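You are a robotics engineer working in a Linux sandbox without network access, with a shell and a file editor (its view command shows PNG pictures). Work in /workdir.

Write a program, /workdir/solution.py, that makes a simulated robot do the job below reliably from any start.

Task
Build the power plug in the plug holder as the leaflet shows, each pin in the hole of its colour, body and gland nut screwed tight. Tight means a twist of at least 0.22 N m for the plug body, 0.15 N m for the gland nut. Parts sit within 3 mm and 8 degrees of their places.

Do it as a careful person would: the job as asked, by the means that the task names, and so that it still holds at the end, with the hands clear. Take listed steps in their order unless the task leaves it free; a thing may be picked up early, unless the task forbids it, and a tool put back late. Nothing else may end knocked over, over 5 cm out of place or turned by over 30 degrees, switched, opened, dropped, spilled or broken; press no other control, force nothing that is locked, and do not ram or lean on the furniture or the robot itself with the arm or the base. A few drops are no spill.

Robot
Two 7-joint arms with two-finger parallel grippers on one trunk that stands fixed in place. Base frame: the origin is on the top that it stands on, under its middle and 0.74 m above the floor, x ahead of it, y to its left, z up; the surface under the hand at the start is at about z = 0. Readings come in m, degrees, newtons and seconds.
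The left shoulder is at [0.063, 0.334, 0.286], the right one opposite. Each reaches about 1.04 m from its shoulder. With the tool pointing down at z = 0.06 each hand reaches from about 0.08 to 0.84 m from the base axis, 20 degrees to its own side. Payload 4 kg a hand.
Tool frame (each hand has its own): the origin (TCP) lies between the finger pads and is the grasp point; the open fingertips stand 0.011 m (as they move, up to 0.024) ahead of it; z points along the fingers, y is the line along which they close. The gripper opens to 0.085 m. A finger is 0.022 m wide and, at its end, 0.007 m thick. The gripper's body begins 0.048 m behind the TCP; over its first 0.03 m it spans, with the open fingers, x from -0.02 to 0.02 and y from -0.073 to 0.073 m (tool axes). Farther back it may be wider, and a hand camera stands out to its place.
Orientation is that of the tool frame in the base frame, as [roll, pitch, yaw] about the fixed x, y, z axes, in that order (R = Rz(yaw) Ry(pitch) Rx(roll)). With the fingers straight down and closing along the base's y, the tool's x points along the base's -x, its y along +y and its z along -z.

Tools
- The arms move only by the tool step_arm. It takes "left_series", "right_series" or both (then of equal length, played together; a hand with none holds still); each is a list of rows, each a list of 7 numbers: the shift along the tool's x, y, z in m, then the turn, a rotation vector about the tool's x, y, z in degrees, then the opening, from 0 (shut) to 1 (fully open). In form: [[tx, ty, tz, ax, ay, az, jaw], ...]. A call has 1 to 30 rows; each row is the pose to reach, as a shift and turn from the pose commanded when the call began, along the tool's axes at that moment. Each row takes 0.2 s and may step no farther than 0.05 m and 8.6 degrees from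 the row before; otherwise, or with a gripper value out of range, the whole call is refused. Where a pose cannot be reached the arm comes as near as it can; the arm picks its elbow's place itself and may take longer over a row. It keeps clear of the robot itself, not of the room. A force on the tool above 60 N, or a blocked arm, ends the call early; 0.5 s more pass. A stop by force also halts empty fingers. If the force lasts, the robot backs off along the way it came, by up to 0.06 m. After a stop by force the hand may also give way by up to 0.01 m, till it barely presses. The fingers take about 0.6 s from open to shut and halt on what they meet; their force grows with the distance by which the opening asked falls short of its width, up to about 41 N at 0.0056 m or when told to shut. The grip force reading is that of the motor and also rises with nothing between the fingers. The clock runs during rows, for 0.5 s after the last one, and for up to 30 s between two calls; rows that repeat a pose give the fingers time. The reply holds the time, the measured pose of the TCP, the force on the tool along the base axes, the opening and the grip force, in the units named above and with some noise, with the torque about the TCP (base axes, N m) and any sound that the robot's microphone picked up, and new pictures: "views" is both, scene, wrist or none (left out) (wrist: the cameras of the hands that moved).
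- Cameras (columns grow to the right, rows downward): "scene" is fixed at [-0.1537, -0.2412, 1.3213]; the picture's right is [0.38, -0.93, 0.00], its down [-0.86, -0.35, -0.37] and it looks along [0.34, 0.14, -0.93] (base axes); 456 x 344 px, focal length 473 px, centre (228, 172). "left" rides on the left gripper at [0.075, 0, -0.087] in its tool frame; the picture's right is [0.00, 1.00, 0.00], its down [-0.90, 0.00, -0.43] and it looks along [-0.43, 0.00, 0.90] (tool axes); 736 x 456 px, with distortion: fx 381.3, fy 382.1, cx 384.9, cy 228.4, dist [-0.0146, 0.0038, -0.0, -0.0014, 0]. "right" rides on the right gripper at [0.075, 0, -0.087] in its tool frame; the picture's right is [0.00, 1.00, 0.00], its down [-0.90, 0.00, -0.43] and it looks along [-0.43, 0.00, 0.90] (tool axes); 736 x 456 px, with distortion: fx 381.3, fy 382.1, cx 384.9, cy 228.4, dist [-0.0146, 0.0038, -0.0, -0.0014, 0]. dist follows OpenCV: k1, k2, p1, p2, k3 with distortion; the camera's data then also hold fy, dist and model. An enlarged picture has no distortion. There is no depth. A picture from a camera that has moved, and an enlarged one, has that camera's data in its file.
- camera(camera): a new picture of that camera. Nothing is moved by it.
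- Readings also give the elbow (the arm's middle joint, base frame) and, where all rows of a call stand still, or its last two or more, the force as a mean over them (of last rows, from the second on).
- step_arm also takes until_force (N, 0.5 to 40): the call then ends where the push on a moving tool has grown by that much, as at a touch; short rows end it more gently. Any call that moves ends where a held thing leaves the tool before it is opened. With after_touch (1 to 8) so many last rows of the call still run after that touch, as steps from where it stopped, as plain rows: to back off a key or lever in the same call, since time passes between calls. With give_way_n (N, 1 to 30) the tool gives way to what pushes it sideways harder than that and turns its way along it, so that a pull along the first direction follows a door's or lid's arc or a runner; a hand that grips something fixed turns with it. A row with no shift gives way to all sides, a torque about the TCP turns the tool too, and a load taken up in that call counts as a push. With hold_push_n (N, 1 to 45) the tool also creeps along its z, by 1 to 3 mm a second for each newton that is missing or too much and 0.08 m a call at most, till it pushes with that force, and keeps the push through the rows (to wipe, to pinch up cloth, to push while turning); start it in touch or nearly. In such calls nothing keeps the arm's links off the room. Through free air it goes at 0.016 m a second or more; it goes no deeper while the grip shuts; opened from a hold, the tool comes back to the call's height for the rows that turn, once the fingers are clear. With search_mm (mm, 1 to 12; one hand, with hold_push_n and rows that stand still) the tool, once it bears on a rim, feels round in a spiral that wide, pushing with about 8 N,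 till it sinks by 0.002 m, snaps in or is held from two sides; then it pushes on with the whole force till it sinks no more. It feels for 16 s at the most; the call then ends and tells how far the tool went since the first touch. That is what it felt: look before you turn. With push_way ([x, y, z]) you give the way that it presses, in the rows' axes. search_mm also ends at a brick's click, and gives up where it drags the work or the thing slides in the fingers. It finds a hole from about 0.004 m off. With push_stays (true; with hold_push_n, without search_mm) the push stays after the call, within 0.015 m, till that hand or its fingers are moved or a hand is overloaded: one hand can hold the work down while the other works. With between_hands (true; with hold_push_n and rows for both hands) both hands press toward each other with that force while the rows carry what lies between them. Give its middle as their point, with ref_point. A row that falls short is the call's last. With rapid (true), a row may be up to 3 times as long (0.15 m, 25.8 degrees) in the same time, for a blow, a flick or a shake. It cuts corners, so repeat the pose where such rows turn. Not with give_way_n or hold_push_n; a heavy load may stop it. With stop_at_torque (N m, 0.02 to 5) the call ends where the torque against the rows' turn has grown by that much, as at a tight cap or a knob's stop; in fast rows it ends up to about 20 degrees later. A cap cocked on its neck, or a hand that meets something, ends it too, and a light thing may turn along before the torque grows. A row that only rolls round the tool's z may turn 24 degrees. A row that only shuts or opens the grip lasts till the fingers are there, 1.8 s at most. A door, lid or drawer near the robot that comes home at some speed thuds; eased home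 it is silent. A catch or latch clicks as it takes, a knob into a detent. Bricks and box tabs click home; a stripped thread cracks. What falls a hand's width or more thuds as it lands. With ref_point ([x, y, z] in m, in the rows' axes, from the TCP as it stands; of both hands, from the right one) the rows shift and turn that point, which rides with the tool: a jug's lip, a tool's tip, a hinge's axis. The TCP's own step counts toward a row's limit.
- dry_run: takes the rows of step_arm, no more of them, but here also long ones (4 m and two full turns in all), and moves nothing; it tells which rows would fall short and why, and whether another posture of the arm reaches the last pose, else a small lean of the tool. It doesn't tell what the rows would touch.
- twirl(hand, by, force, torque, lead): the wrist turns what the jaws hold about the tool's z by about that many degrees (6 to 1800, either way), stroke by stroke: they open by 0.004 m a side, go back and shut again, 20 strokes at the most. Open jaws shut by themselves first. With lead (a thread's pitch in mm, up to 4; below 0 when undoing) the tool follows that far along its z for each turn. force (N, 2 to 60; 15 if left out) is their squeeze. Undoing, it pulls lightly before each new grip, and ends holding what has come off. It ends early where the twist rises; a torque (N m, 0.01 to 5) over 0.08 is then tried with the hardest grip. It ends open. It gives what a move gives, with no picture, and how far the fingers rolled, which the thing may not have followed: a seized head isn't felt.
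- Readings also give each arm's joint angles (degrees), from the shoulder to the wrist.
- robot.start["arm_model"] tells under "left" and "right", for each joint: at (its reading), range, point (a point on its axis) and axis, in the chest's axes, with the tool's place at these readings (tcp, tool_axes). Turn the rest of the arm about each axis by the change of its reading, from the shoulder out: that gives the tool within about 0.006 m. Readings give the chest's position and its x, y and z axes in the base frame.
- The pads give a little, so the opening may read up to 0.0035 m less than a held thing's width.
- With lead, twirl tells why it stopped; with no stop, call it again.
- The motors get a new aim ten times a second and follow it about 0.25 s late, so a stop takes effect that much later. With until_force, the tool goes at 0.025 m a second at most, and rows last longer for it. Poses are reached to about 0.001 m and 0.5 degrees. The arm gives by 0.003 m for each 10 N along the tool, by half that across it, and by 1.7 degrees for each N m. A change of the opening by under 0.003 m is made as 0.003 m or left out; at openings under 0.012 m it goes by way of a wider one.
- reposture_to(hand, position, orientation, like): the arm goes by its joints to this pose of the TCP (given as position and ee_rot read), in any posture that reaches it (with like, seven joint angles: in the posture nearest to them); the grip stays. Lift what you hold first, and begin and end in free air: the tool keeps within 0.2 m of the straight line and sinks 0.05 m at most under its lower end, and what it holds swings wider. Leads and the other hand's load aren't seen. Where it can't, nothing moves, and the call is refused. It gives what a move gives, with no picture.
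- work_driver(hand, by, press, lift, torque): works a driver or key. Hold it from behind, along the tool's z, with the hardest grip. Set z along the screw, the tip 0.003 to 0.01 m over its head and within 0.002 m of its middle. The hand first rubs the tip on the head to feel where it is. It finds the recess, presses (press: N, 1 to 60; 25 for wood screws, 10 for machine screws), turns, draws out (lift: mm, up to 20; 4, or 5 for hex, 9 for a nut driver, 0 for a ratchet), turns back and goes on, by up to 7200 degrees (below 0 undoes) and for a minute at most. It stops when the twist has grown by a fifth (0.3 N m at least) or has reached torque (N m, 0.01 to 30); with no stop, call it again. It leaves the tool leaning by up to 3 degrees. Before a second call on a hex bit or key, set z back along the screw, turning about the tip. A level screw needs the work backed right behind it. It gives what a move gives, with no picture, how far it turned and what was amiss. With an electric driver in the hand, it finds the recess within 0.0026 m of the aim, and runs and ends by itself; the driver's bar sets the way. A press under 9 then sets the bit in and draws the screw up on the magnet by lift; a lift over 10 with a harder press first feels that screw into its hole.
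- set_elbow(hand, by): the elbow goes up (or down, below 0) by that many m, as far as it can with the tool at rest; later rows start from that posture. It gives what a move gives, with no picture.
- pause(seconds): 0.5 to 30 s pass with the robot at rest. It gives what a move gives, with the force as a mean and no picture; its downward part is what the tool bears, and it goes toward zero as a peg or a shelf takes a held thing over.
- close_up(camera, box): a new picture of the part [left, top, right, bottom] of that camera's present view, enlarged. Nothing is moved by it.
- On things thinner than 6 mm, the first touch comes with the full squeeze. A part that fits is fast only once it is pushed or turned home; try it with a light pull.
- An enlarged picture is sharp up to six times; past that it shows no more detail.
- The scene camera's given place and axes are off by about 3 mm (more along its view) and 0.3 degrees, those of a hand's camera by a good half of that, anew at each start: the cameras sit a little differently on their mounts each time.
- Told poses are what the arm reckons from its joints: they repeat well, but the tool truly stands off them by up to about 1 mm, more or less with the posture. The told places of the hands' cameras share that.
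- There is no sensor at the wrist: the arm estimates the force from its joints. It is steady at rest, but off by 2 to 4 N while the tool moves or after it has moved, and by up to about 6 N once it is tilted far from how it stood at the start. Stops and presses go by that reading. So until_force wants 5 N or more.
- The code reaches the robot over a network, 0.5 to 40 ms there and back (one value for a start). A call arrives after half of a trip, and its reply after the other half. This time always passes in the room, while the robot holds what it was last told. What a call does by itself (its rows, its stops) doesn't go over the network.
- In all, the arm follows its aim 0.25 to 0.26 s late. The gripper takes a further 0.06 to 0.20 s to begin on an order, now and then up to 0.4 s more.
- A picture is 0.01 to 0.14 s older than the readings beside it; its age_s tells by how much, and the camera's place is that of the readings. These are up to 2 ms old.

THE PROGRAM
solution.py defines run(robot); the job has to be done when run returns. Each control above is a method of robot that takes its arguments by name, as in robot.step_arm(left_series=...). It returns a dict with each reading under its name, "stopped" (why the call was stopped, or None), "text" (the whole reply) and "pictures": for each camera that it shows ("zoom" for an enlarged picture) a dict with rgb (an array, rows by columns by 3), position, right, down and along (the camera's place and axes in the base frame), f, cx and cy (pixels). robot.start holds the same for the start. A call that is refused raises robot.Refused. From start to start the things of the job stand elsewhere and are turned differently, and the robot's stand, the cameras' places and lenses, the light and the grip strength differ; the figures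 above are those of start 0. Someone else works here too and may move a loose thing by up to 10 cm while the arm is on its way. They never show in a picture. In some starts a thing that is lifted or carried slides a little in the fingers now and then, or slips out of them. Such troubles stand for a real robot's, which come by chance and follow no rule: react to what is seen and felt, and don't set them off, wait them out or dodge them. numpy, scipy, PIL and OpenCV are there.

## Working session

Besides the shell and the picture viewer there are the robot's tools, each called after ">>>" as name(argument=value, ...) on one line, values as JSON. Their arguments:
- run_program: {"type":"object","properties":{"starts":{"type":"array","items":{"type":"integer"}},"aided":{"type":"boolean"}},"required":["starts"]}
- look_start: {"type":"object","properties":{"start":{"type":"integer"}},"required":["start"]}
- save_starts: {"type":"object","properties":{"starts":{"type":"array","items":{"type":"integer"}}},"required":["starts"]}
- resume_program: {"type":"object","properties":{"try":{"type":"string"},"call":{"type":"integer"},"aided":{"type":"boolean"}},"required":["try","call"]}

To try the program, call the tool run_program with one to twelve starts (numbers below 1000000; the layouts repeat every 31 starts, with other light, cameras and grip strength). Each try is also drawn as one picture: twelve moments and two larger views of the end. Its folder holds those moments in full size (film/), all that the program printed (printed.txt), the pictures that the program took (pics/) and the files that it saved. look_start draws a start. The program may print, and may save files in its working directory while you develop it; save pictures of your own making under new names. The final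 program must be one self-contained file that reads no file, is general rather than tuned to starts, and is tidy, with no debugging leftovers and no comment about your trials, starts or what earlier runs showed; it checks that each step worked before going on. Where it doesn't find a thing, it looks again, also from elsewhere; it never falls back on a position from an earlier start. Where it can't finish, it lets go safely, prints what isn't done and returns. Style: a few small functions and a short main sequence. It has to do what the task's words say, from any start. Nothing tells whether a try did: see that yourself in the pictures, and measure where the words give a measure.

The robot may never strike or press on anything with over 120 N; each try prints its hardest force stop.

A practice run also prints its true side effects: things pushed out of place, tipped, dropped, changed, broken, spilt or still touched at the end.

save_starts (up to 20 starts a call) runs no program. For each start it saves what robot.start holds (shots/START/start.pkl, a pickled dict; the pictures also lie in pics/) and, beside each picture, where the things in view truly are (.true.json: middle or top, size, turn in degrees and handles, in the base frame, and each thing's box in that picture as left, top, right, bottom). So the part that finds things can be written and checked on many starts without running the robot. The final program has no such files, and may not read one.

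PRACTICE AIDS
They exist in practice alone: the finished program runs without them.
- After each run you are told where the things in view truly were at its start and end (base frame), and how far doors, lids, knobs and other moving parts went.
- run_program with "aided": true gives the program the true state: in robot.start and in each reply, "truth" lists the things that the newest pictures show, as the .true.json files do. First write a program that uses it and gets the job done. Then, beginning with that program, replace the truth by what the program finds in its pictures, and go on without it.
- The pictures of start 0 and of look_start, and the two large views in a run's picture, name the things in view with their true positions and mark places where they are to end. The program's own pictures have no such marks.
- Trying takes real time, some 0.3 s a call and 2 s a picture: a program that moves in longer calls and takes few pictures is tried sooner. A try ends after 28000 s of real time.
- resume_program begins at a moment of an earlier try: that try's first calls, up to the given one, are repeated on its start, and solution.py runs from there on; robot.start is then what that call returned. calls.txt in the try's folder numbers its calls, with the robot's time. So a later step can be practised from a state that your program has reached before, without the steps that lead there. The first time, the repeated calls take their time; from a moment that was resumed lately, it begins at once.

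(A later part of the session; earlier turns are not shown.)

```bash
cd /workdir; sed -n 272,398p src/7_job.py
```

```text
            pose = keyed_by_colour(view, pose)
        if afresh and shape is CAGE:
            pose = max(either_way(shape, pose), key=lambda pose: stripes(view, pose))
        part.relocate(pose)
        if part.is_pin and part.lying:  # a thin thing's distance shows poorly, but it rests on the mat
            middle = part.centre
            part.pose = frame(view.at_height(view.pixels(middle), middle[2] - part.bottom) - middle) @ part.pose
        return True

    def inspect(self, part):
        """Look at a part from one side after another, till a look bears out how it was thought to lie."""
        for yaw in (180, 120, 240):
            pose, centre = part.pose, part.centre
            with contextlib.suppress(Trouble):
                if self.sight(self.aim_camera(centre, yaw, 0.22, leans=(0, 15, 30)), part, afresh=True):
                    part.verified |= np.linalg.norm(part.centre - centre) < 0.006
                    if part.verified and alike(pose, part.pose):
                        break
        if not part.verified:
            part.mistaken += (part.centre,) * part.fell
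            part.lose(part.centre)

    def sight_stack(self, hand, hiding=()):
        """Measure the holder with all that is in it."""
        view = hand.look(HOLDER, self.holder.pose @ np.diag([0.8, 0.8, self.top / HOLDER.height, 1]), margin=0.004)
        score, motion = fit(view, self.pieces, self.holder.pose, [3, 3, 1, 0.2, 0.2, 2], [*hand.fingers, *hiding])
        if score < 0.25:
            hand.barred.append(hand.way.poses[0])
            raise Trouble("the plug doesn't show in the holder")
        for thing in self.stack:
            thing.pose = motion @ thing.pose
        return view, motion

    def sight_held(self, hand, part):
        """Measure how the part sits in the fingers, where it may have slid or swung."""
        pose = hand.pose @ inv(hand.grasp)
        view, hiding = hand.look(part.shape, pose, margin=0.012), hand.fingers + self.pieces
        pivot = frame(carry(hand.pose, (0, 0, Fingers(part.width).tip - 0.008)), hand.pose[:3, :3])
        swings, fits = (-0.16, -0.1, -0.05, 0.05, 0.1, 0.16), []
        for slide, swing in ((0, 0), (0.004, 0), (0.008, 0), *((0.002, swing) for swing in swings)):
            start, doubt = lift(-slide) @ nudge([0, 0, 0, 0, swing, 0], pivot) @ pose, 2 if slide else 1
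            spread = doubt * np.array([1.5, 0.5, 1.5, 0.3, 2, 2 if part.spins else 0.3])
            score, motion = fit(view, [(part.shape, start)], pivot, spread, hiding)
            fits.append((score, len(visible_edges(view, [(part.shape, motion @ start)], hiding)), doubt, motion @ start))
        most = max(count for _, count, _, _ in fits) + 1
        score, pose = best((score * np.sqrt(count / most) - 0.05 * doubt, pose) for score, count, doubt, pose in fits)
        if score < 0.2:
            raise Trouble(f"the {part.name} doesn't show in the fingers")
        hand.grasp = inv(pose) @ hand.pose
        return pose

    # ------------------------------------------------------------ planning

    def rise(self, part, grasp):
        """How far above its seat the part is clear of the plug, and the fingers are clear of the seated part."""
        return 0.012 + max(self.top - part.place[2, 3], part.shape.height - part.lowest(grasp))

    def placings(self, hand, part, grasps):
        """For each grasp, the best way to seat the part: from beside the plug, where the camera sees both, over it and down."""
        spins = [turn("z", angle) for angle in range(0, 360, 360 // part.spins if part.spins else 15)]
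        runs = []
        for grasp in grasps:
            column, row = np.int32(hand.lens.size * [0.52, 0.27])
            if silhouette(hand.camera(grasp), part.shape, np.eye(4))[:row + 20, column].any():
                column *= 0.45
            for spin in spins:
                seated = part.place @ spin @ grasp
                above = lift(self.rise(part, grasp)) @ seated
                aside = self.peak - hand.camera(above).at_height((column, row), self.top)
                runs.append([lift(max(0, part.clear - part.lowest(grasp))) @ seated, above, frame(aside / 2) @ above, frame(aside) @ above])
        ways = hand.ways(runs, [part.width, Fingers.OPEN], [*self.stack, part])
        return [cheapest(ways[start:start + len(spins)]) for start in range(0, len(ways), len(spins))]

    def settings(self, hand, part, grasp):
        """The best way to set the part down where both hands have room for it: upright if the grasp allows it."""
        spots = self.bench.GRID[::4, ::4]
        spots = spots[(self.bench.room(spots, [part]) > 0.06) & (spots[..., 0] > 0.1)]
        far = sum(np.abs(np.linalg.norm(spots - each.arm.base, axis=1) - 0.42) for each in (hand, *self.hands))
        for pose in [np.eye(4)] * (not part.is_pin) + [laid(part.shape), laid(part.shape) @ turn("z", 180)]:
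            tool = lift(0.006) @ pose @ turn("z", -yaw_of(grasp)) @ grasp
            run = [tool, lift(0.025) @ tool]
            if tilt(pose) > 45:  # there must also be room to take it again with the lean that seats it
                run.insert(0, frame(tool[:3, 3]) @ pointing(yaw_of(tool), np.copysign(45, -pose[0, 2] * np.cos(np.radians(yaw_of(tool))))))
            runs = [frame(spot) @ turn("z", yaw) @ run for spot in spots[np.argsort(far)[:12]] for yaw in range(0, 360, 30)]
            way = abs(lean_of(tool)) < 65 and cheapest(hand.ways(runs, [part.width, part.loose], [part]))
            if way:
                way.cost += 6 * (tilt(pose) > 45)
                return way
        return None

    def pickings(self, hand, part, lean):
        """The ways to take the part with that lean, the best first."""
        top, runs = carry(part.pose, part.shape.hull)[:, 2].max(), []
        for tool in part.grasps(lean):
            near = lift(top + 0.02 - carry(tool, (0, 0, Fingers(part.width).tip))[2]) @ tool
            for roll in (0, -15, 15, -30, 30) if part.cramped and part.lying and not part.is_pin else [0]:
                runs.append(part.pose @ turn("z", roll) @ inv(part.pose) @ [tool, lift(0.015) @ tool, near, near @ lift(-0.07)])
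        ignore = [part] if part.on_mat else [part, *self.stack]
        return sorted(filter(None, hand.ways(runs, [part.width, part.loose], ignore)), key=lambda way: way.cost)

    def plan(self, part):
        """The best way to take the part so that it can be seated, or else so that it can be set down in a better place."""
        plans, ways = [], []
        for lean, hand in itertools.product(self.LEANS, self.hands):
            if plans and min(cost for cost, _ in plans) < awkwardness(lean) + 1.2 and not part.lying:
                break
            picks = self.pickings(hand, part, lean)[:None if part.spins or part.lying else 2]
            ways += [(way.cost + awkwardness(lean), way) for way in picks[:1]]
            picks = [way for way in picks if part.seatable(inv(part.pose) @ way.poses[0]) and not (part.spins and part.lying)]
            for pick, placing in zip(picks, self.placings(hand, part, [inv(part.pose) @ way.poses[0] for way in picks])):
                if placing:
                    cost = pick.cost + placing.cost + 0.2 * hand.parked + awkwardness(lean) / 2 + awkwardness(lean_of(placing.poses[0]))
                    plans.append((cost + 0.1 * np.abs(placing.posture - pick.posture).max() * (part.spins == 1), pick))
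        for cost, pick in ways if not plans else ():
            setting = self.settings(pick.hand, part, inv(part.pose) @ pick.poses[0])
            if setting:
                plans.append((cost + setting.cost, pick))
        return min(plans, key=lambda plan: plan[0], default=(0, None))[1]

    # ------------------------------------------------------------ handling

    def find_again(self, part):
        """Look for a lost part, first where it was last seen.

        If it doesn't show, look on the plug next, or else draw what looks most like it into the open."""
        views = self.search([part], [(*part.last_seen[:2], 180), (*part.last_seen[:2], 0), *self.VIEWPOINTS])
        if part.pose is None:
```

```bash
cd /workdir; cat src/5_finding.py src/3_vision.py
```

```text
# ---------------------------------------------------------------- finding things on the mat

def silhouette(camera, shape, pose):
    mask = np.zeros(camera.size[::-1], np.uint8)
    for hull in shape.hulls:
        corners = np.clip(camera.pixels(carry(pose, hull)), -3000, 3000)
        cv2.fillConvexPoly(mask, cv2.convexHull(np.int32(16 * corners)), 1, shift=4)
    return mask


def match(view, thing, pose, reach=3, grain=1):
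    """How well the thing's colour gives way to the mat at its silhouette, and the pose within reach where it does best.

    Reach and grain are in mm. The score is 1 at best, 0 where the place is hidden, and below 0 where there is only mat."""
    points = carry(pose, thing.shape.hull)
    pixels, middle, reach = view.pixels(points), points.mean(0), reach // grain
    scale = view.pixel_size(middle) / grain
    if scale <= 0 or not view.shows(pixels).any() or np.ptp(pixels) * scale > 2000:
        return 0.0, pose
    size = np.int32(scale * np.ptp(pixels, axis=0)) + 14
    crop = np.array([[scale, 0, 7 - scale * pixels[:, 0].min()], [0, scale, 7 - scale * pixels[:, 1].min()], [0, 0, 1]])
    inside = silhouette(view.but(lens=crop @ view.lens, size=size), thing.shape, pose)
    depth = cv2.distanceTransform(inside, cv2.DIST_L2, 3) - cv2.distanceTransform(1 - inside, cv2.DIST_L2, 3)
    rim, surround = (depth > 1.2) & (depth < 3), (depth < -1.5) & (depth > -5)
    colour, mat = (cv2.warpAffine(view.masks[name], crop[:2] + [0, 0, reach], size + 2 * reach) for name in (thing.colour, "mat"))
    filled, free, empty = (cv2.matchTemplate(mask, np.float32(band / band.sum()), cv2.TM_CCORR)
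                           for mask, band in ((colour, rim), (mat, surround), (mat * (1 - colour), rim)))
    _, score, _, shift = cv2.minMaxLoc(filled * free - 0.7 * empty)
    return score, frame(view.at_height(view.pixels(middle) + (np.array(shift) - reach) / scale, middle[2]) - middle) @ pose


def patches(view, thing, others, bench):
    """The middle, and the doubt about it (mm), of each patch of the thing's colour that the others don't explain.

    A patch that runs into what stands round the mat is also cut off at the mat's edge."""
    mask = np.uint8(view.masks[thing.colour])
    for other in others:
        mask[binary_dilation(silhouette(view, other.shape, other.pose), iterations=2)] = 0
    off_mat, size = Bench.CELL * distance_transform_edt(~bench.mat), 1000 * np.ptp(thing.shape.hull, axis=0).max()
    inland = binary_erosion(bench.mat)[bench.cells(view.at_height(np.indices(view.size).T, 0))]
    boxes = np.vstack([cv2.connectedComponentsWithStats(some)[2][1:] for some in (mask, mask * inland)])
    for left, top, width, height, area in np.unique(boxes, axis=0):
        middle = view.at_height([left + width / 2, top + height / 2], 0.015)
        scale = view.pixel_size(middle)
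        extent = scale * max(width, height)
        if 0.3 * size < extent < 2.5 * size + 30 and area * scale ** 2 > 4 * size and off_mat[bench.cells(middle)] < 0.07:
            yield middle * [1, 1, 0], int(min(10 + abs(extent - size) / 2, 70))


def laid(shape):
    """The pose of a shape that lies on its side, along x."""
    return lift(shape.radius) @ turn("y", 90) @ lift(-shape.height / 2)


def flipped(shape, pose):
    return pose @ lift(shape.height) @ turn("x", 180)


def rests(shape):
    """The poses in which a shape can rest on the mat at the origin."""
    spins = [turn("z", angle) for angle in range(0, 360, 15)]
    if shape in (HOLDER, RACK):
        return spins[:12]
    if shape.flat:
        return spins[:1] + [spin @ laid(shape) for spin in spins[:12]]
    return [spins[0], flipped(shape, spins[0])] * (not isinstance(shape, Pin)) + [spin @ laid(shape) for spin in spins]


def either_way(shape, pose):
    return [pose] if shape.flat else [pose, flipped(shape, pose)]


def tumbles(thing):
    """The poses in which a fallen thing may lie at its place on the mat: any way up, and propped up on any side."""
    shape, poses = thing.shape, either_way(thing.shape, thing.pose)
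    propped = [turn("zxz", [-yaw, 15, yaw]) @ pose for yaw in range(0, 360, 60) for pose in poses]
    for pose in rests(shape) + propped:
        x, y, _ = thing.centre - carry(pose, (0, 0, shape.height / 2))
        poses.append(frame((x, y, -carry(pose, shape.hull)[:, 2].min())) @ pose)
    return poses


def perches(shape, point):
    """The poses in which a fallen shape may have come to rest on the point, or in a hollow there, at any slant."""
    poses = []
    for slant in np.radians(range(0, 91 if shape.flat else 181, 22)):
        for yaw in np.linspace(0, 360, round(1 + 15 * np.sin(slant)), endpoint=False):
            pose = turn("yz", [np.degrees(slant), yaw]) @ lift(-shape.height / 2)
            height = -carry(pose, shape.hull)[:, 2].min() * (1 - np.sin(slant) / 2)
            poses.append(frame(point) @ lift(height - 0.008) @ pose)
    return poses


def find(thing, views, bench, least):
    """The pose in which the thing shows best in one view and is not missing in another, or None."""
    found = [(least, None)]
    others = bench.others([thing])
    for view in views:
        for middle, reach in patches(view, thing, others, bench):
            guesses = [match(view, thing, frame(middle) @ rest, reach, grain=2) for rest in rests(thing.shape)]
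            for score, pose in (guesses[0], best(guesses)):
                pivot = frame(carry(pose, (0, 0, thing.shape.height / 2)))
                free = isinstance(thing.shape, Pin) or all(other.gap(pivot[:3, 3]) > 0.004 for other in others)
                free &= all(np.linalg.norm(pivot[:2, 3] - foot[:2]) > 0.05 for foot in bench.feet)
                if score > 0.15 and free and all(np.linalg.norm(pivot[:3, 3] - miss) > 0.015 for miss in thing.mistaken):
                    pose = best(match(view, thing, nudge([0, 0, 0, 0, 0, angle], pivot) @ pose, 6) for angle in np.arange(-4, 5) / 30)[1]
                    scores = [match(other, thing, pose)[0] for other in views]
                    found.append((max(scores) + min(0, *scores) + 0.04 * (tilt(pose) < 45) - 0.15 * (tilt(pose) > 135), pose))
    return best(found)[1]
# ---------------------------------------------------------------- measuring by edges

class Camera:
    """A pinhole camera with the lens of the picture."""

    def __init__(self, picture, pose):
        self.lens = np.array([[picture["f"], 0, picture["cx"]], [0, picture.get("fy", picture["f"]), picture["cy"]], [0, 0, 1.0]])
        self.lens[:2, 2] -= 0.5
        self.size, self.pose = np.array(picture["rgb"].shape[1::-1]), pose

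    eye = property(lambda self: self.pose[:3, 3])

    def but(self, **changes):
        changed = copy.copy(self)
        vars(changed).update(changes)
        return changed

    def pixels(self, points):
        seen = (np.asarray(points) - self.eye) @ self.pose[:3, :3] @ self.lens.T
        return seen[..., :2] / np.maximum(seen[..., 2:], 1e-6)

    def at_height(self, pixels, z):
        rays = np.insert(np.asarray(pixels, float), 2, 1, axis=-1) @ inv(self.lens).T @ self.pose[:3, :3].T
        return self.eye + rays * ((z - self.eye[2]) / rays[..., 2:])

    def pixel_size(self, point):
        """In mm, at the point."""
        return 1000 * (point - self.eye) @ self.pose[:3, 2] / self.lens[0, 0]

    def shows(self, pixels, border=2):
        return ((pixels >= border) & (pixels < self.size - border)).all(-1)


class View(Camera):
    """A picture together with its camera."""

    def __init__(self, picture, pose):
        super().__init__(picture, pose)
        self.rgb = np.ascontiguousarray(picture["rgb"])
        if "dist" in picture:
            self.rgb = cv2.undistort(self.rgb, self.lens, np.array(picture["dist"], float))
        tone = cv2.GaussianBlur(np.sqrt(self.rgb.astype(np.float32) / 255 + 0.01), (0, 0), 0.8)
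        self.slopes = [cv2.Sobel(tone, cv2.CV_32F, i, 1 - i, scale=1 / 8) for i in (1, 0)]

    @cached_property
    def masks(self):
        """Where the picture shows the mat, and where each colour of the parts."""
        smooth = cv2.GaussianBlur(self.rgb.astype(np.float32) / 255, (0, 0), 0.5)
        hue, saturation, value = cv2.split(cv2.cvtColor(smooth, cv2.COLOR_RGB2HSV))
        teal = (hue > 138) & (hue < 182) & (saturation > 0.4) & (value > 0.15)
        tint, rich, bright = np.percentile([hue[teal], saturation[teal], value[teal]], 60, axis=1) if teal.any() else (160, 0.6, 0.5)
        pale, dark = saturation < 0.58 * rich, value < 0.5 * bright
        mat = (np.abs(hue - tint) < 15) & ~pale & (value > 0.3 * bright)
        masks = {"mat": mat, "any": ~mat, "light": pale & ~dark, "black": dark, "yellow": ~pale & ~dark & (hue > 17) & (hue < 90),
                 "red": binary_dilation(~pale & (value > 0.3 * bright) & (np.abs(wrap(hue + 3)) < 20))}
        return {name: mask.astype(np.float32) for name, mask in masks.items()}

    @cached_property
    def maps(self):
        """At half size, how clearly an edge runs in each of twelve directions."""
        du, dv = (cv2.resize(slope, None, fx=0.5, fy=0.5, interpolation=cv2.INTER_AREA) for slope in self.slopes)
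        power = [np.linalg.norm(du * np.cos(a) + dv * np.sin(a), axis=2) for a in np.arange(12) * np.pi / 12]
        clear = [np.maximum(power[i] - power[i - 6], 0) for i in range(12)]
        return np.stack([cv2.GaussianBlur(c / (c + 0.015), (0, 0), 1.0) for c in clear])

    def contrast(self, edges, offsets):
        """How sharply the colour changes across the edges, and not along them, so many pixels beside them."""
        pixels, normals = (values[:, None] for values in traces(self, edges))
        du, dv = (sample(slope, pixels + offsets[:, None] * normals) for slope in self.slopes)
        across = np.linalg.norm(du * normals[..., :1] + dv * normals[..., 1:], axis=-1)
        along = np.linalg.norm(dv * normals[..., :1] - du * normals[..., 1:], axis=-1)
        return np.maximum(across - along, 0)


def sample(image, pixels):
    size = pixels.shape[:-1] + image.shape[2:]
    if not pixels.size:
        return np.zeros(size)
    grid = pixels.reshape(-1, pixels.shape[-2], 2).astype(np.float32)
    return cv2.remap(image, grid, None, cv2.INTER_LINEAR).reshape(size)


def visible_edges(view, pieces, hiding=()):
    """The edges of the (shape, pose) pieces that neither they nor the hiding ones cover."""
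    edges = np.concatenate([carry(pose, shape.edges(carry(inv(pose), view.eye))) for shape, pose in pieces])
    edges = edges[view.shows(view.pixels(edges[:, 0]))]
    rays = view.eye - edges[:, 0]
    steps = np.r_[0.0004:0.004:0.0006, 0.004:np.linalg.norm(rays, axis=1).max(initial=0) - 0.04:0.0016][:, None, None]
    probes = edges[:, 0] + steps * rays / np.linalg.norm(rays, axis=1, keepdims=True)
    free = np.ones(len(edges), bool)
    for shape, pose in [*pieces, *hiding]:
        free &= ~shape.holds(carry(inv(pose), probes)).any(0)
    return edges[free]


def traces(view, edges):
    """Where the edges lie in the picture, and their normals there."""
    ends = view.pixels(edges)
    normals = (ends[:, 1] - ends[:, 0])[:, ::-1] * [1, -1]
    return ends.mean(1), normals / (np.linalg.norm(normals, axis=1, keepdims=True) + 1e-9)


def sway(view, points, pivot):
    """How the points move in the picture with each of the six motions about the pivot."""
    return np.stack([view.pixels(carry(nudge(six, pivot), points)) - view.pixels(points) for six in 1e-5 * np.eye(6)], -1) / 1e-5


def best_shift(view, edges, pivot, spread):
    """The motion, within the spread, whose shift in the picture lays the edges on most contrast."""
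    pixels, normals = traces(view, edges)
    gain = sway(view, edges[:, 0], pivot).mean(0) * spread
    cover = gain @ gain.T + np.eye(2)
    wide, high = np.minimum(1.5 * np.sqrt(np.diag(cover)), 100).astype(int)
    maps = np.pad(view.maps, ((0, 0), (high, high + 1), (wide, wide + 1)))
    kinds = np.round(np.arctan2(normals[:, 1], normals[:, 0]) * 12 / np.pi).astype(int) % 12
    corners = np.round((pixels - 0.5) / 2).astype(int)
    votes = sum(maps[kind, v:v + 2 * high + 1, u:u + 2 * wide + 1] for kind, (u, v) in zip(kinds, corners))
    shifts = 2.0 * np.stack(np.meshgrid(np.arange(-wide, wide + 1), np.arange(-high, high + 1)), -1)
    votes = votes * (1 - 0.02 * np.sum(shifts @ inv(cover) * shifts, -1))
    return spread * (gain.T @ np.linalg.solve(cover, shifts.reshape(-1, 2)[votes.argmax()]))


def fit(view, pieces, pivot, spread, hiding=()):
    """The share of the pieces' edges that the picture shows, and the motion that lays them there.

    The spread holds the doubt about the pose, in mm and degrees along the axes of the pivot."""
    spread, six = np.r_[np.array(spread[:3]) / 1000, np.radians(spread[3:])], np.zeros(6)
    for width in (None, 6, 4, 2.5, 1.5):
        edges = visible_edges(view, [(shape, nudge(six, pivot) @ pose) for shape, pose in pieces], hiding)
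        if len(edges) < 20:
            return 0.0, np.eye(4)
        if width is None:
            six = best_shift(view, edges, pivot, spread * [1, 1, 1, 0, 0, 0])
            continue
        gain = np.einsum("ni,nij->nj", traces(view, edges)[1], sway(view, edges[:, 0], pivot)) * spread
        offsets, step = np.linspace(-3 * width, 3 * width, 31), np.zeros(6)
        contrast = view.contrast(edges, offsets)
        for _ in range(6):
            near = contrast ** 2 * np.exp(-0.5 * ((offsets - (gain @ step)[:, None]) / width) ** 2) + 1e-12
            weight = near.max(1) / (near.max(1) + 0.015 ** 2) / width ** 2
            pull = gain.T @ (weight * (near @ offsets) / near.sum(1)) - 4 * six / (spread + 1e-12)
            step = np.linalg.solve(gain.T * weight @ gain + 4 * np.eye(6), pull)
        six = six + step * spread
    peak = contrast[:, 12:19].max(1)
    return np.mean(peak / (peak + 0.01) * (peak >= 0.8 * contrast[:, 5:26].max(1))), nudge(six, pivot)


def measure(view, shape, poses, spread, hiding=()):
    """The best score, and its pose, of a shape that is fitted from each of the poses."""
    fits = [fit(view, [(shape, pose)], pose @ lift(shape.height / 2), spread, hiding) for pose in poses]
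    return best((score, motion @ pose) for (score, motion), pose in zip(fits, poses))


def likely_spins(view, shape, pose, hiding):
    """The few turns of the pose about its axis at which the picture shows most of the shape's edges."""
    poses = np.array([pose @ turn("z", angle) for angle in range(0, 360, 3)])
    peaks = [view.contrast(visible_edges(view, [(shape, pose)], hiding), np.arange(-4, 5)).max(1) for pose in poses]
    votes = np.array([np.sum(peak / (peak + 0.01) - 0.4) for peak in peaks])
    votes[(votes < np.roll(votes, 1)) | (votes < np.roll(votes, -1))] = -np.inf
    return poses[np.argsort(-votes)[:3]]


def best(results):
    return max(results, key=lambda result: result[0])


def colour_costs(view, patches):
    """How unlike each of the five patches of points is to each pin colour."""
    seen = np.median(sample(view.rgb, view.pixels(patches)), axis=1)
    known = np.array(list(PIN_COLOURS.values()), float)
    return np.linalg.norm(seen[:, None] / seen.mean() - known / known.mean(), axis=2)
```

```bash
cd /workdir; cat src/1_geometry.py src/2_shapes.py
```

```text
"""Builds the power plug in its holder.

Every part is a turned shape of known outline. The hand cameras find the parts by colour and silhouette, and
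measure them by fitting their edges. Each part is measured again in the fingers, together with the plug below it,
just before it goes in, and once more after it was let go.
"""
import contextlib
import copy
import heapq
import itertools
import warnings
from dataclasses import dataclass
from functools import cached_property

import cv2
import numpy as np
from scipy.ndimage import binary_dilation, binary_erosion, binary_fill_holes, binary_opening, distance_transform_edt, label
from scipy.optimize import linear_sum_assignment
from scipy.spatial import KDTree
from scipy.spatial.transform import Rotation, Slerp

inv = np.linalg.inv
warnings.filterwarnings("ignore", "Gimbal lock")


class Trouble(Exception):
    """A step did not work out."""


class Refusal(Trouble):
    """The robot would not make a move."""


# ---------------------------------------------------------------- poses

def frame(position=(0, 0, 0), rotation=np.eye(3)):
    pose = np.eye(4)
    pose[:3, :3], pose[:3, 3] = rotation, position
    return pose


def turn(axes, degrees):
    return frame(rotation=Rotation.from_euler(axes, degrees, degrees=True).as_matrix())


def lift(z):
    return frame((0, 0, z))


def pointing(yaw, lean):
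    """Fingers down with the camera towards -x, leant about the closing line, then turned about the vertical."""
    return turn("yz", [180 - lean, yaw])


def carry(pose, points):
    return np.asarray(points) @ pose[:3, :3].T + pose[:3, 3]


def nudge(six, pivot=np.eye(4)):
    """The motion by a shift and a rotation vector, both in the axes of the pivot."""
    return pivot @ frame(six[:3], Rotation.from_rotvec(six[3:]).as_matrix()) @ inv(pivot)


def rotvec(pose):
    return Rotation.from_matrix(pose[..., :3, :3]).as_rotvec(degrees=True)


def tilt(pose):
    return np.degrees(np.arccos(np.clip(pose[2, 2], -1, 1)))


def heading(pose):
    return np.degrees(np.arctan2(pose[1, 0] - pose[0, 1], pose[0, 0] + pose[1, 1]))


def paced(poses, step):
    """Poses along the chain of the given ones, after its first, no more than the step and 8 degrees apart."""
    points, spins = poses[:, :3, 3], Rotation.from_matrix(poses[:, :3, :3])
    angles = np.degrees((spins[:-1].inv() * spins[1:]).magnitude())
    times = np.cumsum([0, *np.maximum(np.linalg.norm(np.diff(points, axis=0), axis=1) / step, angles / 8) + 1e-6])
    ticks = np.linspace(0, times[-1], int(np.ceil(times[-1])) + 1)[1:]
    points = np.transpose([np.interp(ticks, times, values) for values in points.T])
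    return np.array([frame(point, spin) for point, spin in zip(points, Slerp(times, spins)(ticks).as_matrix())])


def between(a, b, step):
    """Postures from one to the other, in which no joint turns by more than the step."""
    return np.linspace(a, b, 2 + int(np.abs(b - a).max() / step))


def shortest_chain(points, passable):
    """The numbers of the points that lead from the first to the second by passable legs, or None."""
    lengths = 0.3 + np.linalg.norm(points - points[:, None], axis=2)
    lengths[1, 1], queue, reached, tries = 0, [(0, 0, [0, 0])], set(), 0
    while queue and tries < 400:
        _, length, chain = heapq.heappop(queue)
        tries += chain[-1] not in reached
        if chain[-1] not in reached and passable(chain[-2:]):
            if chain[-1] == 1:
                return chain[1:]
            reached.add(chain[-1])
            for point, leg in enumerate(lengths[chain[-1]]):
                heapq.heappush(queue, (length + leg + 1.5 * lengths[point, 1], length + leg, chain + [point]))
    return None


def wrap(angle, period=360):
    return (angle + period / 2) % period - period / 2


# ---------------------------------------------------------------- the parts' shapes (mm, z up, keys towards +x)

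def circle(r, z, x=0.0, y=0.0):
    """A circle as short pieces of edge."""
    angles = np.linspace(0, 2 * np.pi, int(np.clip(3 * r, 14, 60)), endpoint=False)[:, None] + [-0.01, 0.01]
    return np.stack([x + r * np.cos(angles), y + r * np.sin(angles), z + 0 * angles], -1)


def line(*corners):
    """A chain of lines as short pieces of edge."""
    pieces = []
    for a, b in itertools.pairwise(np.array(corners, float)):
        length = np.linalg.norm(b - a)
        count = int(np.clip(length / 1.2, 2, 24))
        pieces.append(a + (b - a) * ((np.arange(count)[:, None] + 0.5) / count + np.array([-0.1, 0.1]) / length)[..., None])
    return np.concatenate(pieces)


def mirrored(*corners):
    return np.concatenate([line(*corners), line(*corners) * [1, -1, 1]])


class Shape:
    """A turned shape.

    outline: its section as (radius, height); corners given as lists show no rim.
    blocks: what it takes up, as (half length, half width, rounding, bottom, top).
    marks: further edges.  slot: half width and bottom of a cut through the wall."""

    def __init__(self, outline, blocks, marks=(), slot=(0, 0)):
        self.outline, self.blocks, self.slot = np.array(outline, float), np.array(blocks) / 1000, slot
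        self.radius, self.height = self.blocks[:, 2].max(), self.blocks[:, 4].max()
        self.flat = self.height < self.radius  # such a shape is the same either way up
        section = cv2.fillPoly(np.zeros((1000, 700), np.uint8), [np.int32(10 * self.outline + [0, 50])], 1)
        self.section = cv2.erode(section, np.ones((5, 5)))
        rims = [circle(*corner) for corner in outline if isinstance(corner, tuple)]
        self.fixed = np.concatenate([*(rim[~self.in_slot(rim[:, 0])] for rim in rims), *marks])
        rounds = circle(7, 0)[:, 0] / 7
        self.hulls = [np.vstack([r * rounds + np.sign(rounds) * [a, b, 0] + [0, 0, z] for z in ends]) for a, b, r, *ends in self.blocks]
        self.hull = np.vstack(self.hulls)
        self.plain = Shape(outline, blocks) if len(marks) and rims else self

    def in_slot(self, mm):
        return (mm[..., 0] > 0) & (np.abs(mm[..., 1]) < self.slot[0]) & (mm[..., 2] > self.slot[1])

    def holds(self, points):
        mm = 1000 * points
        row = np.clip(10 * mm[..., 2] + 50.5, 0, 999).astype(int)
        column = np.clip(10 * np.hypot(mm[..., 0], mm[..., 1]) + 0.5, 0, 699).astype(int)
        return (self.section[row, column] > 0) & ~self.in_slot(mm)

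    def edges(self, eye):
        """Its rims and marks, and its flanks as they show from the eye, in m."""
        pieces = [self.fixed]
        away, bearing = 1000 * np.hypot(eye[0], eye[1]) + 1e-6, np.arctan2(eye[1], eye[0])
        for (r0, z0), (r1, z1) in itertools.pairwise(self.outline):
            cosine = (r0 + (r1 - r0) / (z1 - z0) * (1000 * eye[2] - z0)) / away if z1 - z0 > 2 else 1
            for angle in bearing + np.arccos(cosine) * np.array([-1, 1]) if abs(cosine) < 0.9 else ():
                pieces.append(line(*[(r * np.cos(angle), r * np.sin(angle), z) for r, z in ((r0, z0), (r1, z1))]))
        return np.concatenate(pieces) / 1000


class Rack(Shape):
    def holds(self, points):
        return block_gap(points, self.blocks[-1]) < -0.0003


class Pin(Shape):
    def __init__(self, shaft, length):
        head = [(6.7, -21), (6.7, -18.6), (5.5, -18.6), (5.5, -2), (4.05, 0), (2.75, 0)]
        super().__init__([[0, 0], [shaft / 2, 0], [shaft, 2], [shaft, length - 21], *((r, length + z) for r, z in head),
                          [2.75, length - 8], [0, length - 8]],
                         [(0, 0, shaft, 0, length - 21), (0, 0, 6.7, length - 21, length - 18), (0, 0, 5.5, length - 18, length)],
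                         marks=4 * [circle(shaft, 0.75 * shaft)])  # the tip tells most about how a held pin has swung


class Fingers:
    """The fingers at an opening, in the tool frame (m)."""
    OPEN = 0.085

    def __init__(self, opening):
        self.half = opening / 2
        self.tip = np.sqrt(0.0565 ** 2 - (self.half - 0.0058) ** 2) - 0.0323

    def holds(self, points):
        x, y, back = np.abs(points[..., 0]), np.abs(points[..., 1]) - self.half, self.tip - points[..., 2]
        pad = (x < 0.0115) & (y > 0) & (y < np.where(back > 0.005, 0.014, 0.0075)) & (back > -0.0005)
        return pad | ((x < 0.02) & (back > 0.04) & (y > np.interp(points[..., 2], [-0.05, -0.02], [-self.half, 0])))

    def edges(self, eye):
        """The edges of the pads when fully open, as the hand's own camera sees them."""
        return np.concatenate([mirrored((11, 49.1, 5), (11, 49.1, -26.8), (11, 43.94, -26.8)),
                               mirrored((11, 43.94, 5), (11, 43.94, -26.8), (-11, 43.94, -26.8)),
                               mirrored((-11, 42.66, -26.8), (-11, 42.66, 5)),
                               mirrored((-6, 42.66, 10.6), (6, 42.66, 10.6)),
                               mirrored((10, 43.7, 8.5), (10, 48.1, 8.5))]) / 1000

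    def balls(self):
        """Balls (x, y, z, radius) that cover the hand, with a margin."""
        half, tip = self.half, self.tip
        side = [(x, half + y, tip - back, 0.0015) for x in (-0.0105, 0, 0.0105)
                for y, back in ((0.0005, 0.0015), (0.0065, 0.0015), (0.012, 0.008))]
        side += [(x, half + 0.007, tip - back, 0.008) for x in (-0.005, 0.005) for back in (0.016, 0.03)]
        side += [(0, half + 0.018, tip - 0.05, 0.023), (0, 0.6 * half + 0.032, -0.055, 0.022),
                 (0, 0.056, -0.075, 0.023), (0.05, 0.026, -0.146, 0.034)]
        middle = [(0, 0, -0.1, 0.055), (0, 0, -0.128, 0.048), (0.08, 0, -0.097, 0.027), (0.052, 0, -0.11, 0.02)]
        return np.array(side + [(x, -y, z, r) for x, y, z, r in side] + middle)


class Bare:
    """Only the edges of a shape: it hides nothing."""

    def __init__(self, shape):
        self.edges = shape.edges

    def holds(self, points):
        return np.zeros(points.shape[:-1], bool)


HOLES = [(15.15 * np.cos(a), 15.15 * np.sin(a)) for a in np.radians(72 * np.arange(5))]  # in the order of the colours
PIN_COLOURS = {"green": (25, 140, 55), "brown": (125, 70, 30), "black": (30, 32, 32), "grey": (140, 145, 148), "blue": (20, 85, 190)}
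SOCKETS = [frame((0, 0.038 * place, 0.0065)) for place in range(-2, 3)]

HOLDER = Shape([[29.85, 10], [38.2, 10], (38.2, 35), (30.9, 35), (29.85, 30.6), (29.85, 10)],
               [(44, 50, 6, 0, 10), (0, 0, 38.2, 0, 35)],
               [mirrored((44, 56, 10), (-44, 56, 10)), mirrored((50, 50, 10), (50, 0, 10)),
                mirrored((-50, 50, 10), (-50, 0, 10)), mirrored((36.9, 9.8, 35), (29.9, 7.9, 35)),
                mirrored((38.3, 0, 10), (38.3, 6.9, 10), (48.25, 6.9, 10), (48.25, 0, 10)),
                *(circle(4, 11.8, x, y) for x in (-40, 40) for y in (-46, 46))], slot=(10.5, 0))
RACK = Rack([[0, 0]], [(17, 112, 0, 0, 4), (13.5, 95, 0, 0, 36)], [mirrored((13.5, 0, 36), (13.5, 95, 36), (-13.5, 95, 36), (-13.5, 0, 36))])
SHELL = Shape([(24.9, 0), (28.8, 0), [28.8, 39], [29.55, 40.5], (29.55, 47), (25.7, 47), (25.7, 63.3), (25, 64), (23.8, 64),
               (23.1, 63.2), (23.1, 44), (20, 44), [20, 41], [24.9, 41]],
              [(0, 0, 29.5, 0, 47), (0, 0, 25.7, 0, 64)],
              [mirrored((24.9, 6.5, 47), (24.9, 6.5, 63.3), (22.4, 6.2, 63.9), (22.2, 6.2, 47)),
               mirrored((28.2, 6.7, 20), (33, 6.7, 20), (33, 0, 20)), mirrored((33, 6.7, 20), (33, 6.7, 1), (33, 0, 1))],
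              slot=(7, 47.5))
CARRIER = Shape([[0, 0], [21.4, 0], (22.55, 1.2), (22.55, 30), [0, 30]], [(0, 0, 22.5, 0, 30)],
                [*(circle(7.08, 30, *hole) for hole in HOLES), circle(5.55, 30, *HOLES[0]),
                 *(circle(4.53, 30, *hole) for hole in HOLES[1:]), circle(4.3, 0, *HOLES[0]),
                 *(circle(3.3, 0, *hole) for hole in HOLES[1:]), mirrored((22, 5.35, 30), (24.8, 5.35, 30), (24.8, 0, 30))])
PIN, EARTH_PIN = Pin(2.75, 83), Pin(3.8, 85)
RETAINER = Shape([[0, 0], (24.25, 0.2), (24.25, 11.6), [0, 11.6]], [(0, 0, 24.2, 0, 12)],
                 [circle(5.95, 11.4, *hole) for hole in HOLES])
RING = Shape([(26.1, 0.2), (29.45, 0.2), (29.45, 7.6), (26.1, 7.6)], [(0, 0, 29.5, 0, 8)])
BODY = Shape([(26.8, 0), (29.4, 0), (29.4, 42), (18.7, 62.5), [18.7, 64.5], [17.2, 64.5], (17.2, 78.8), (14.6, 78.8), [14.6, 60],
              [26.8, 40]], [(0, 0, 29.5, 0, 42), (0, 0, 24.5, 0, 52), (0, 0, 19.5, 0, 63), (0, 0, 17.3, 0, 79)])
CAGE = Shape([(11.85, 0), (14.1, 0), (14.1, 23.4), [13.4, 24], (12.9, 24), (11.85, 23)], [(0, 0, 14.1, 0, 24)])
GROMMET = Shape([[7, 0], [10.7, 0], (11.35, 0.7), [11.35, 16], (13.45, 16), (13.45, 24.3), [12.4, 25], [7.8, 25], (7.05, 24.2)],
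                [(0, 0, 11.4, 0, 16), (0, 0, 13.5, 16, 25)])
NUT = Shape([[18, 0], (22.5, 0), (22.5, 28.4), (20.1, 33), (8.92, 33), (8.92, 28.5), [18, 28.5]], [(0, 0, 22.5, 0, 33)])
```

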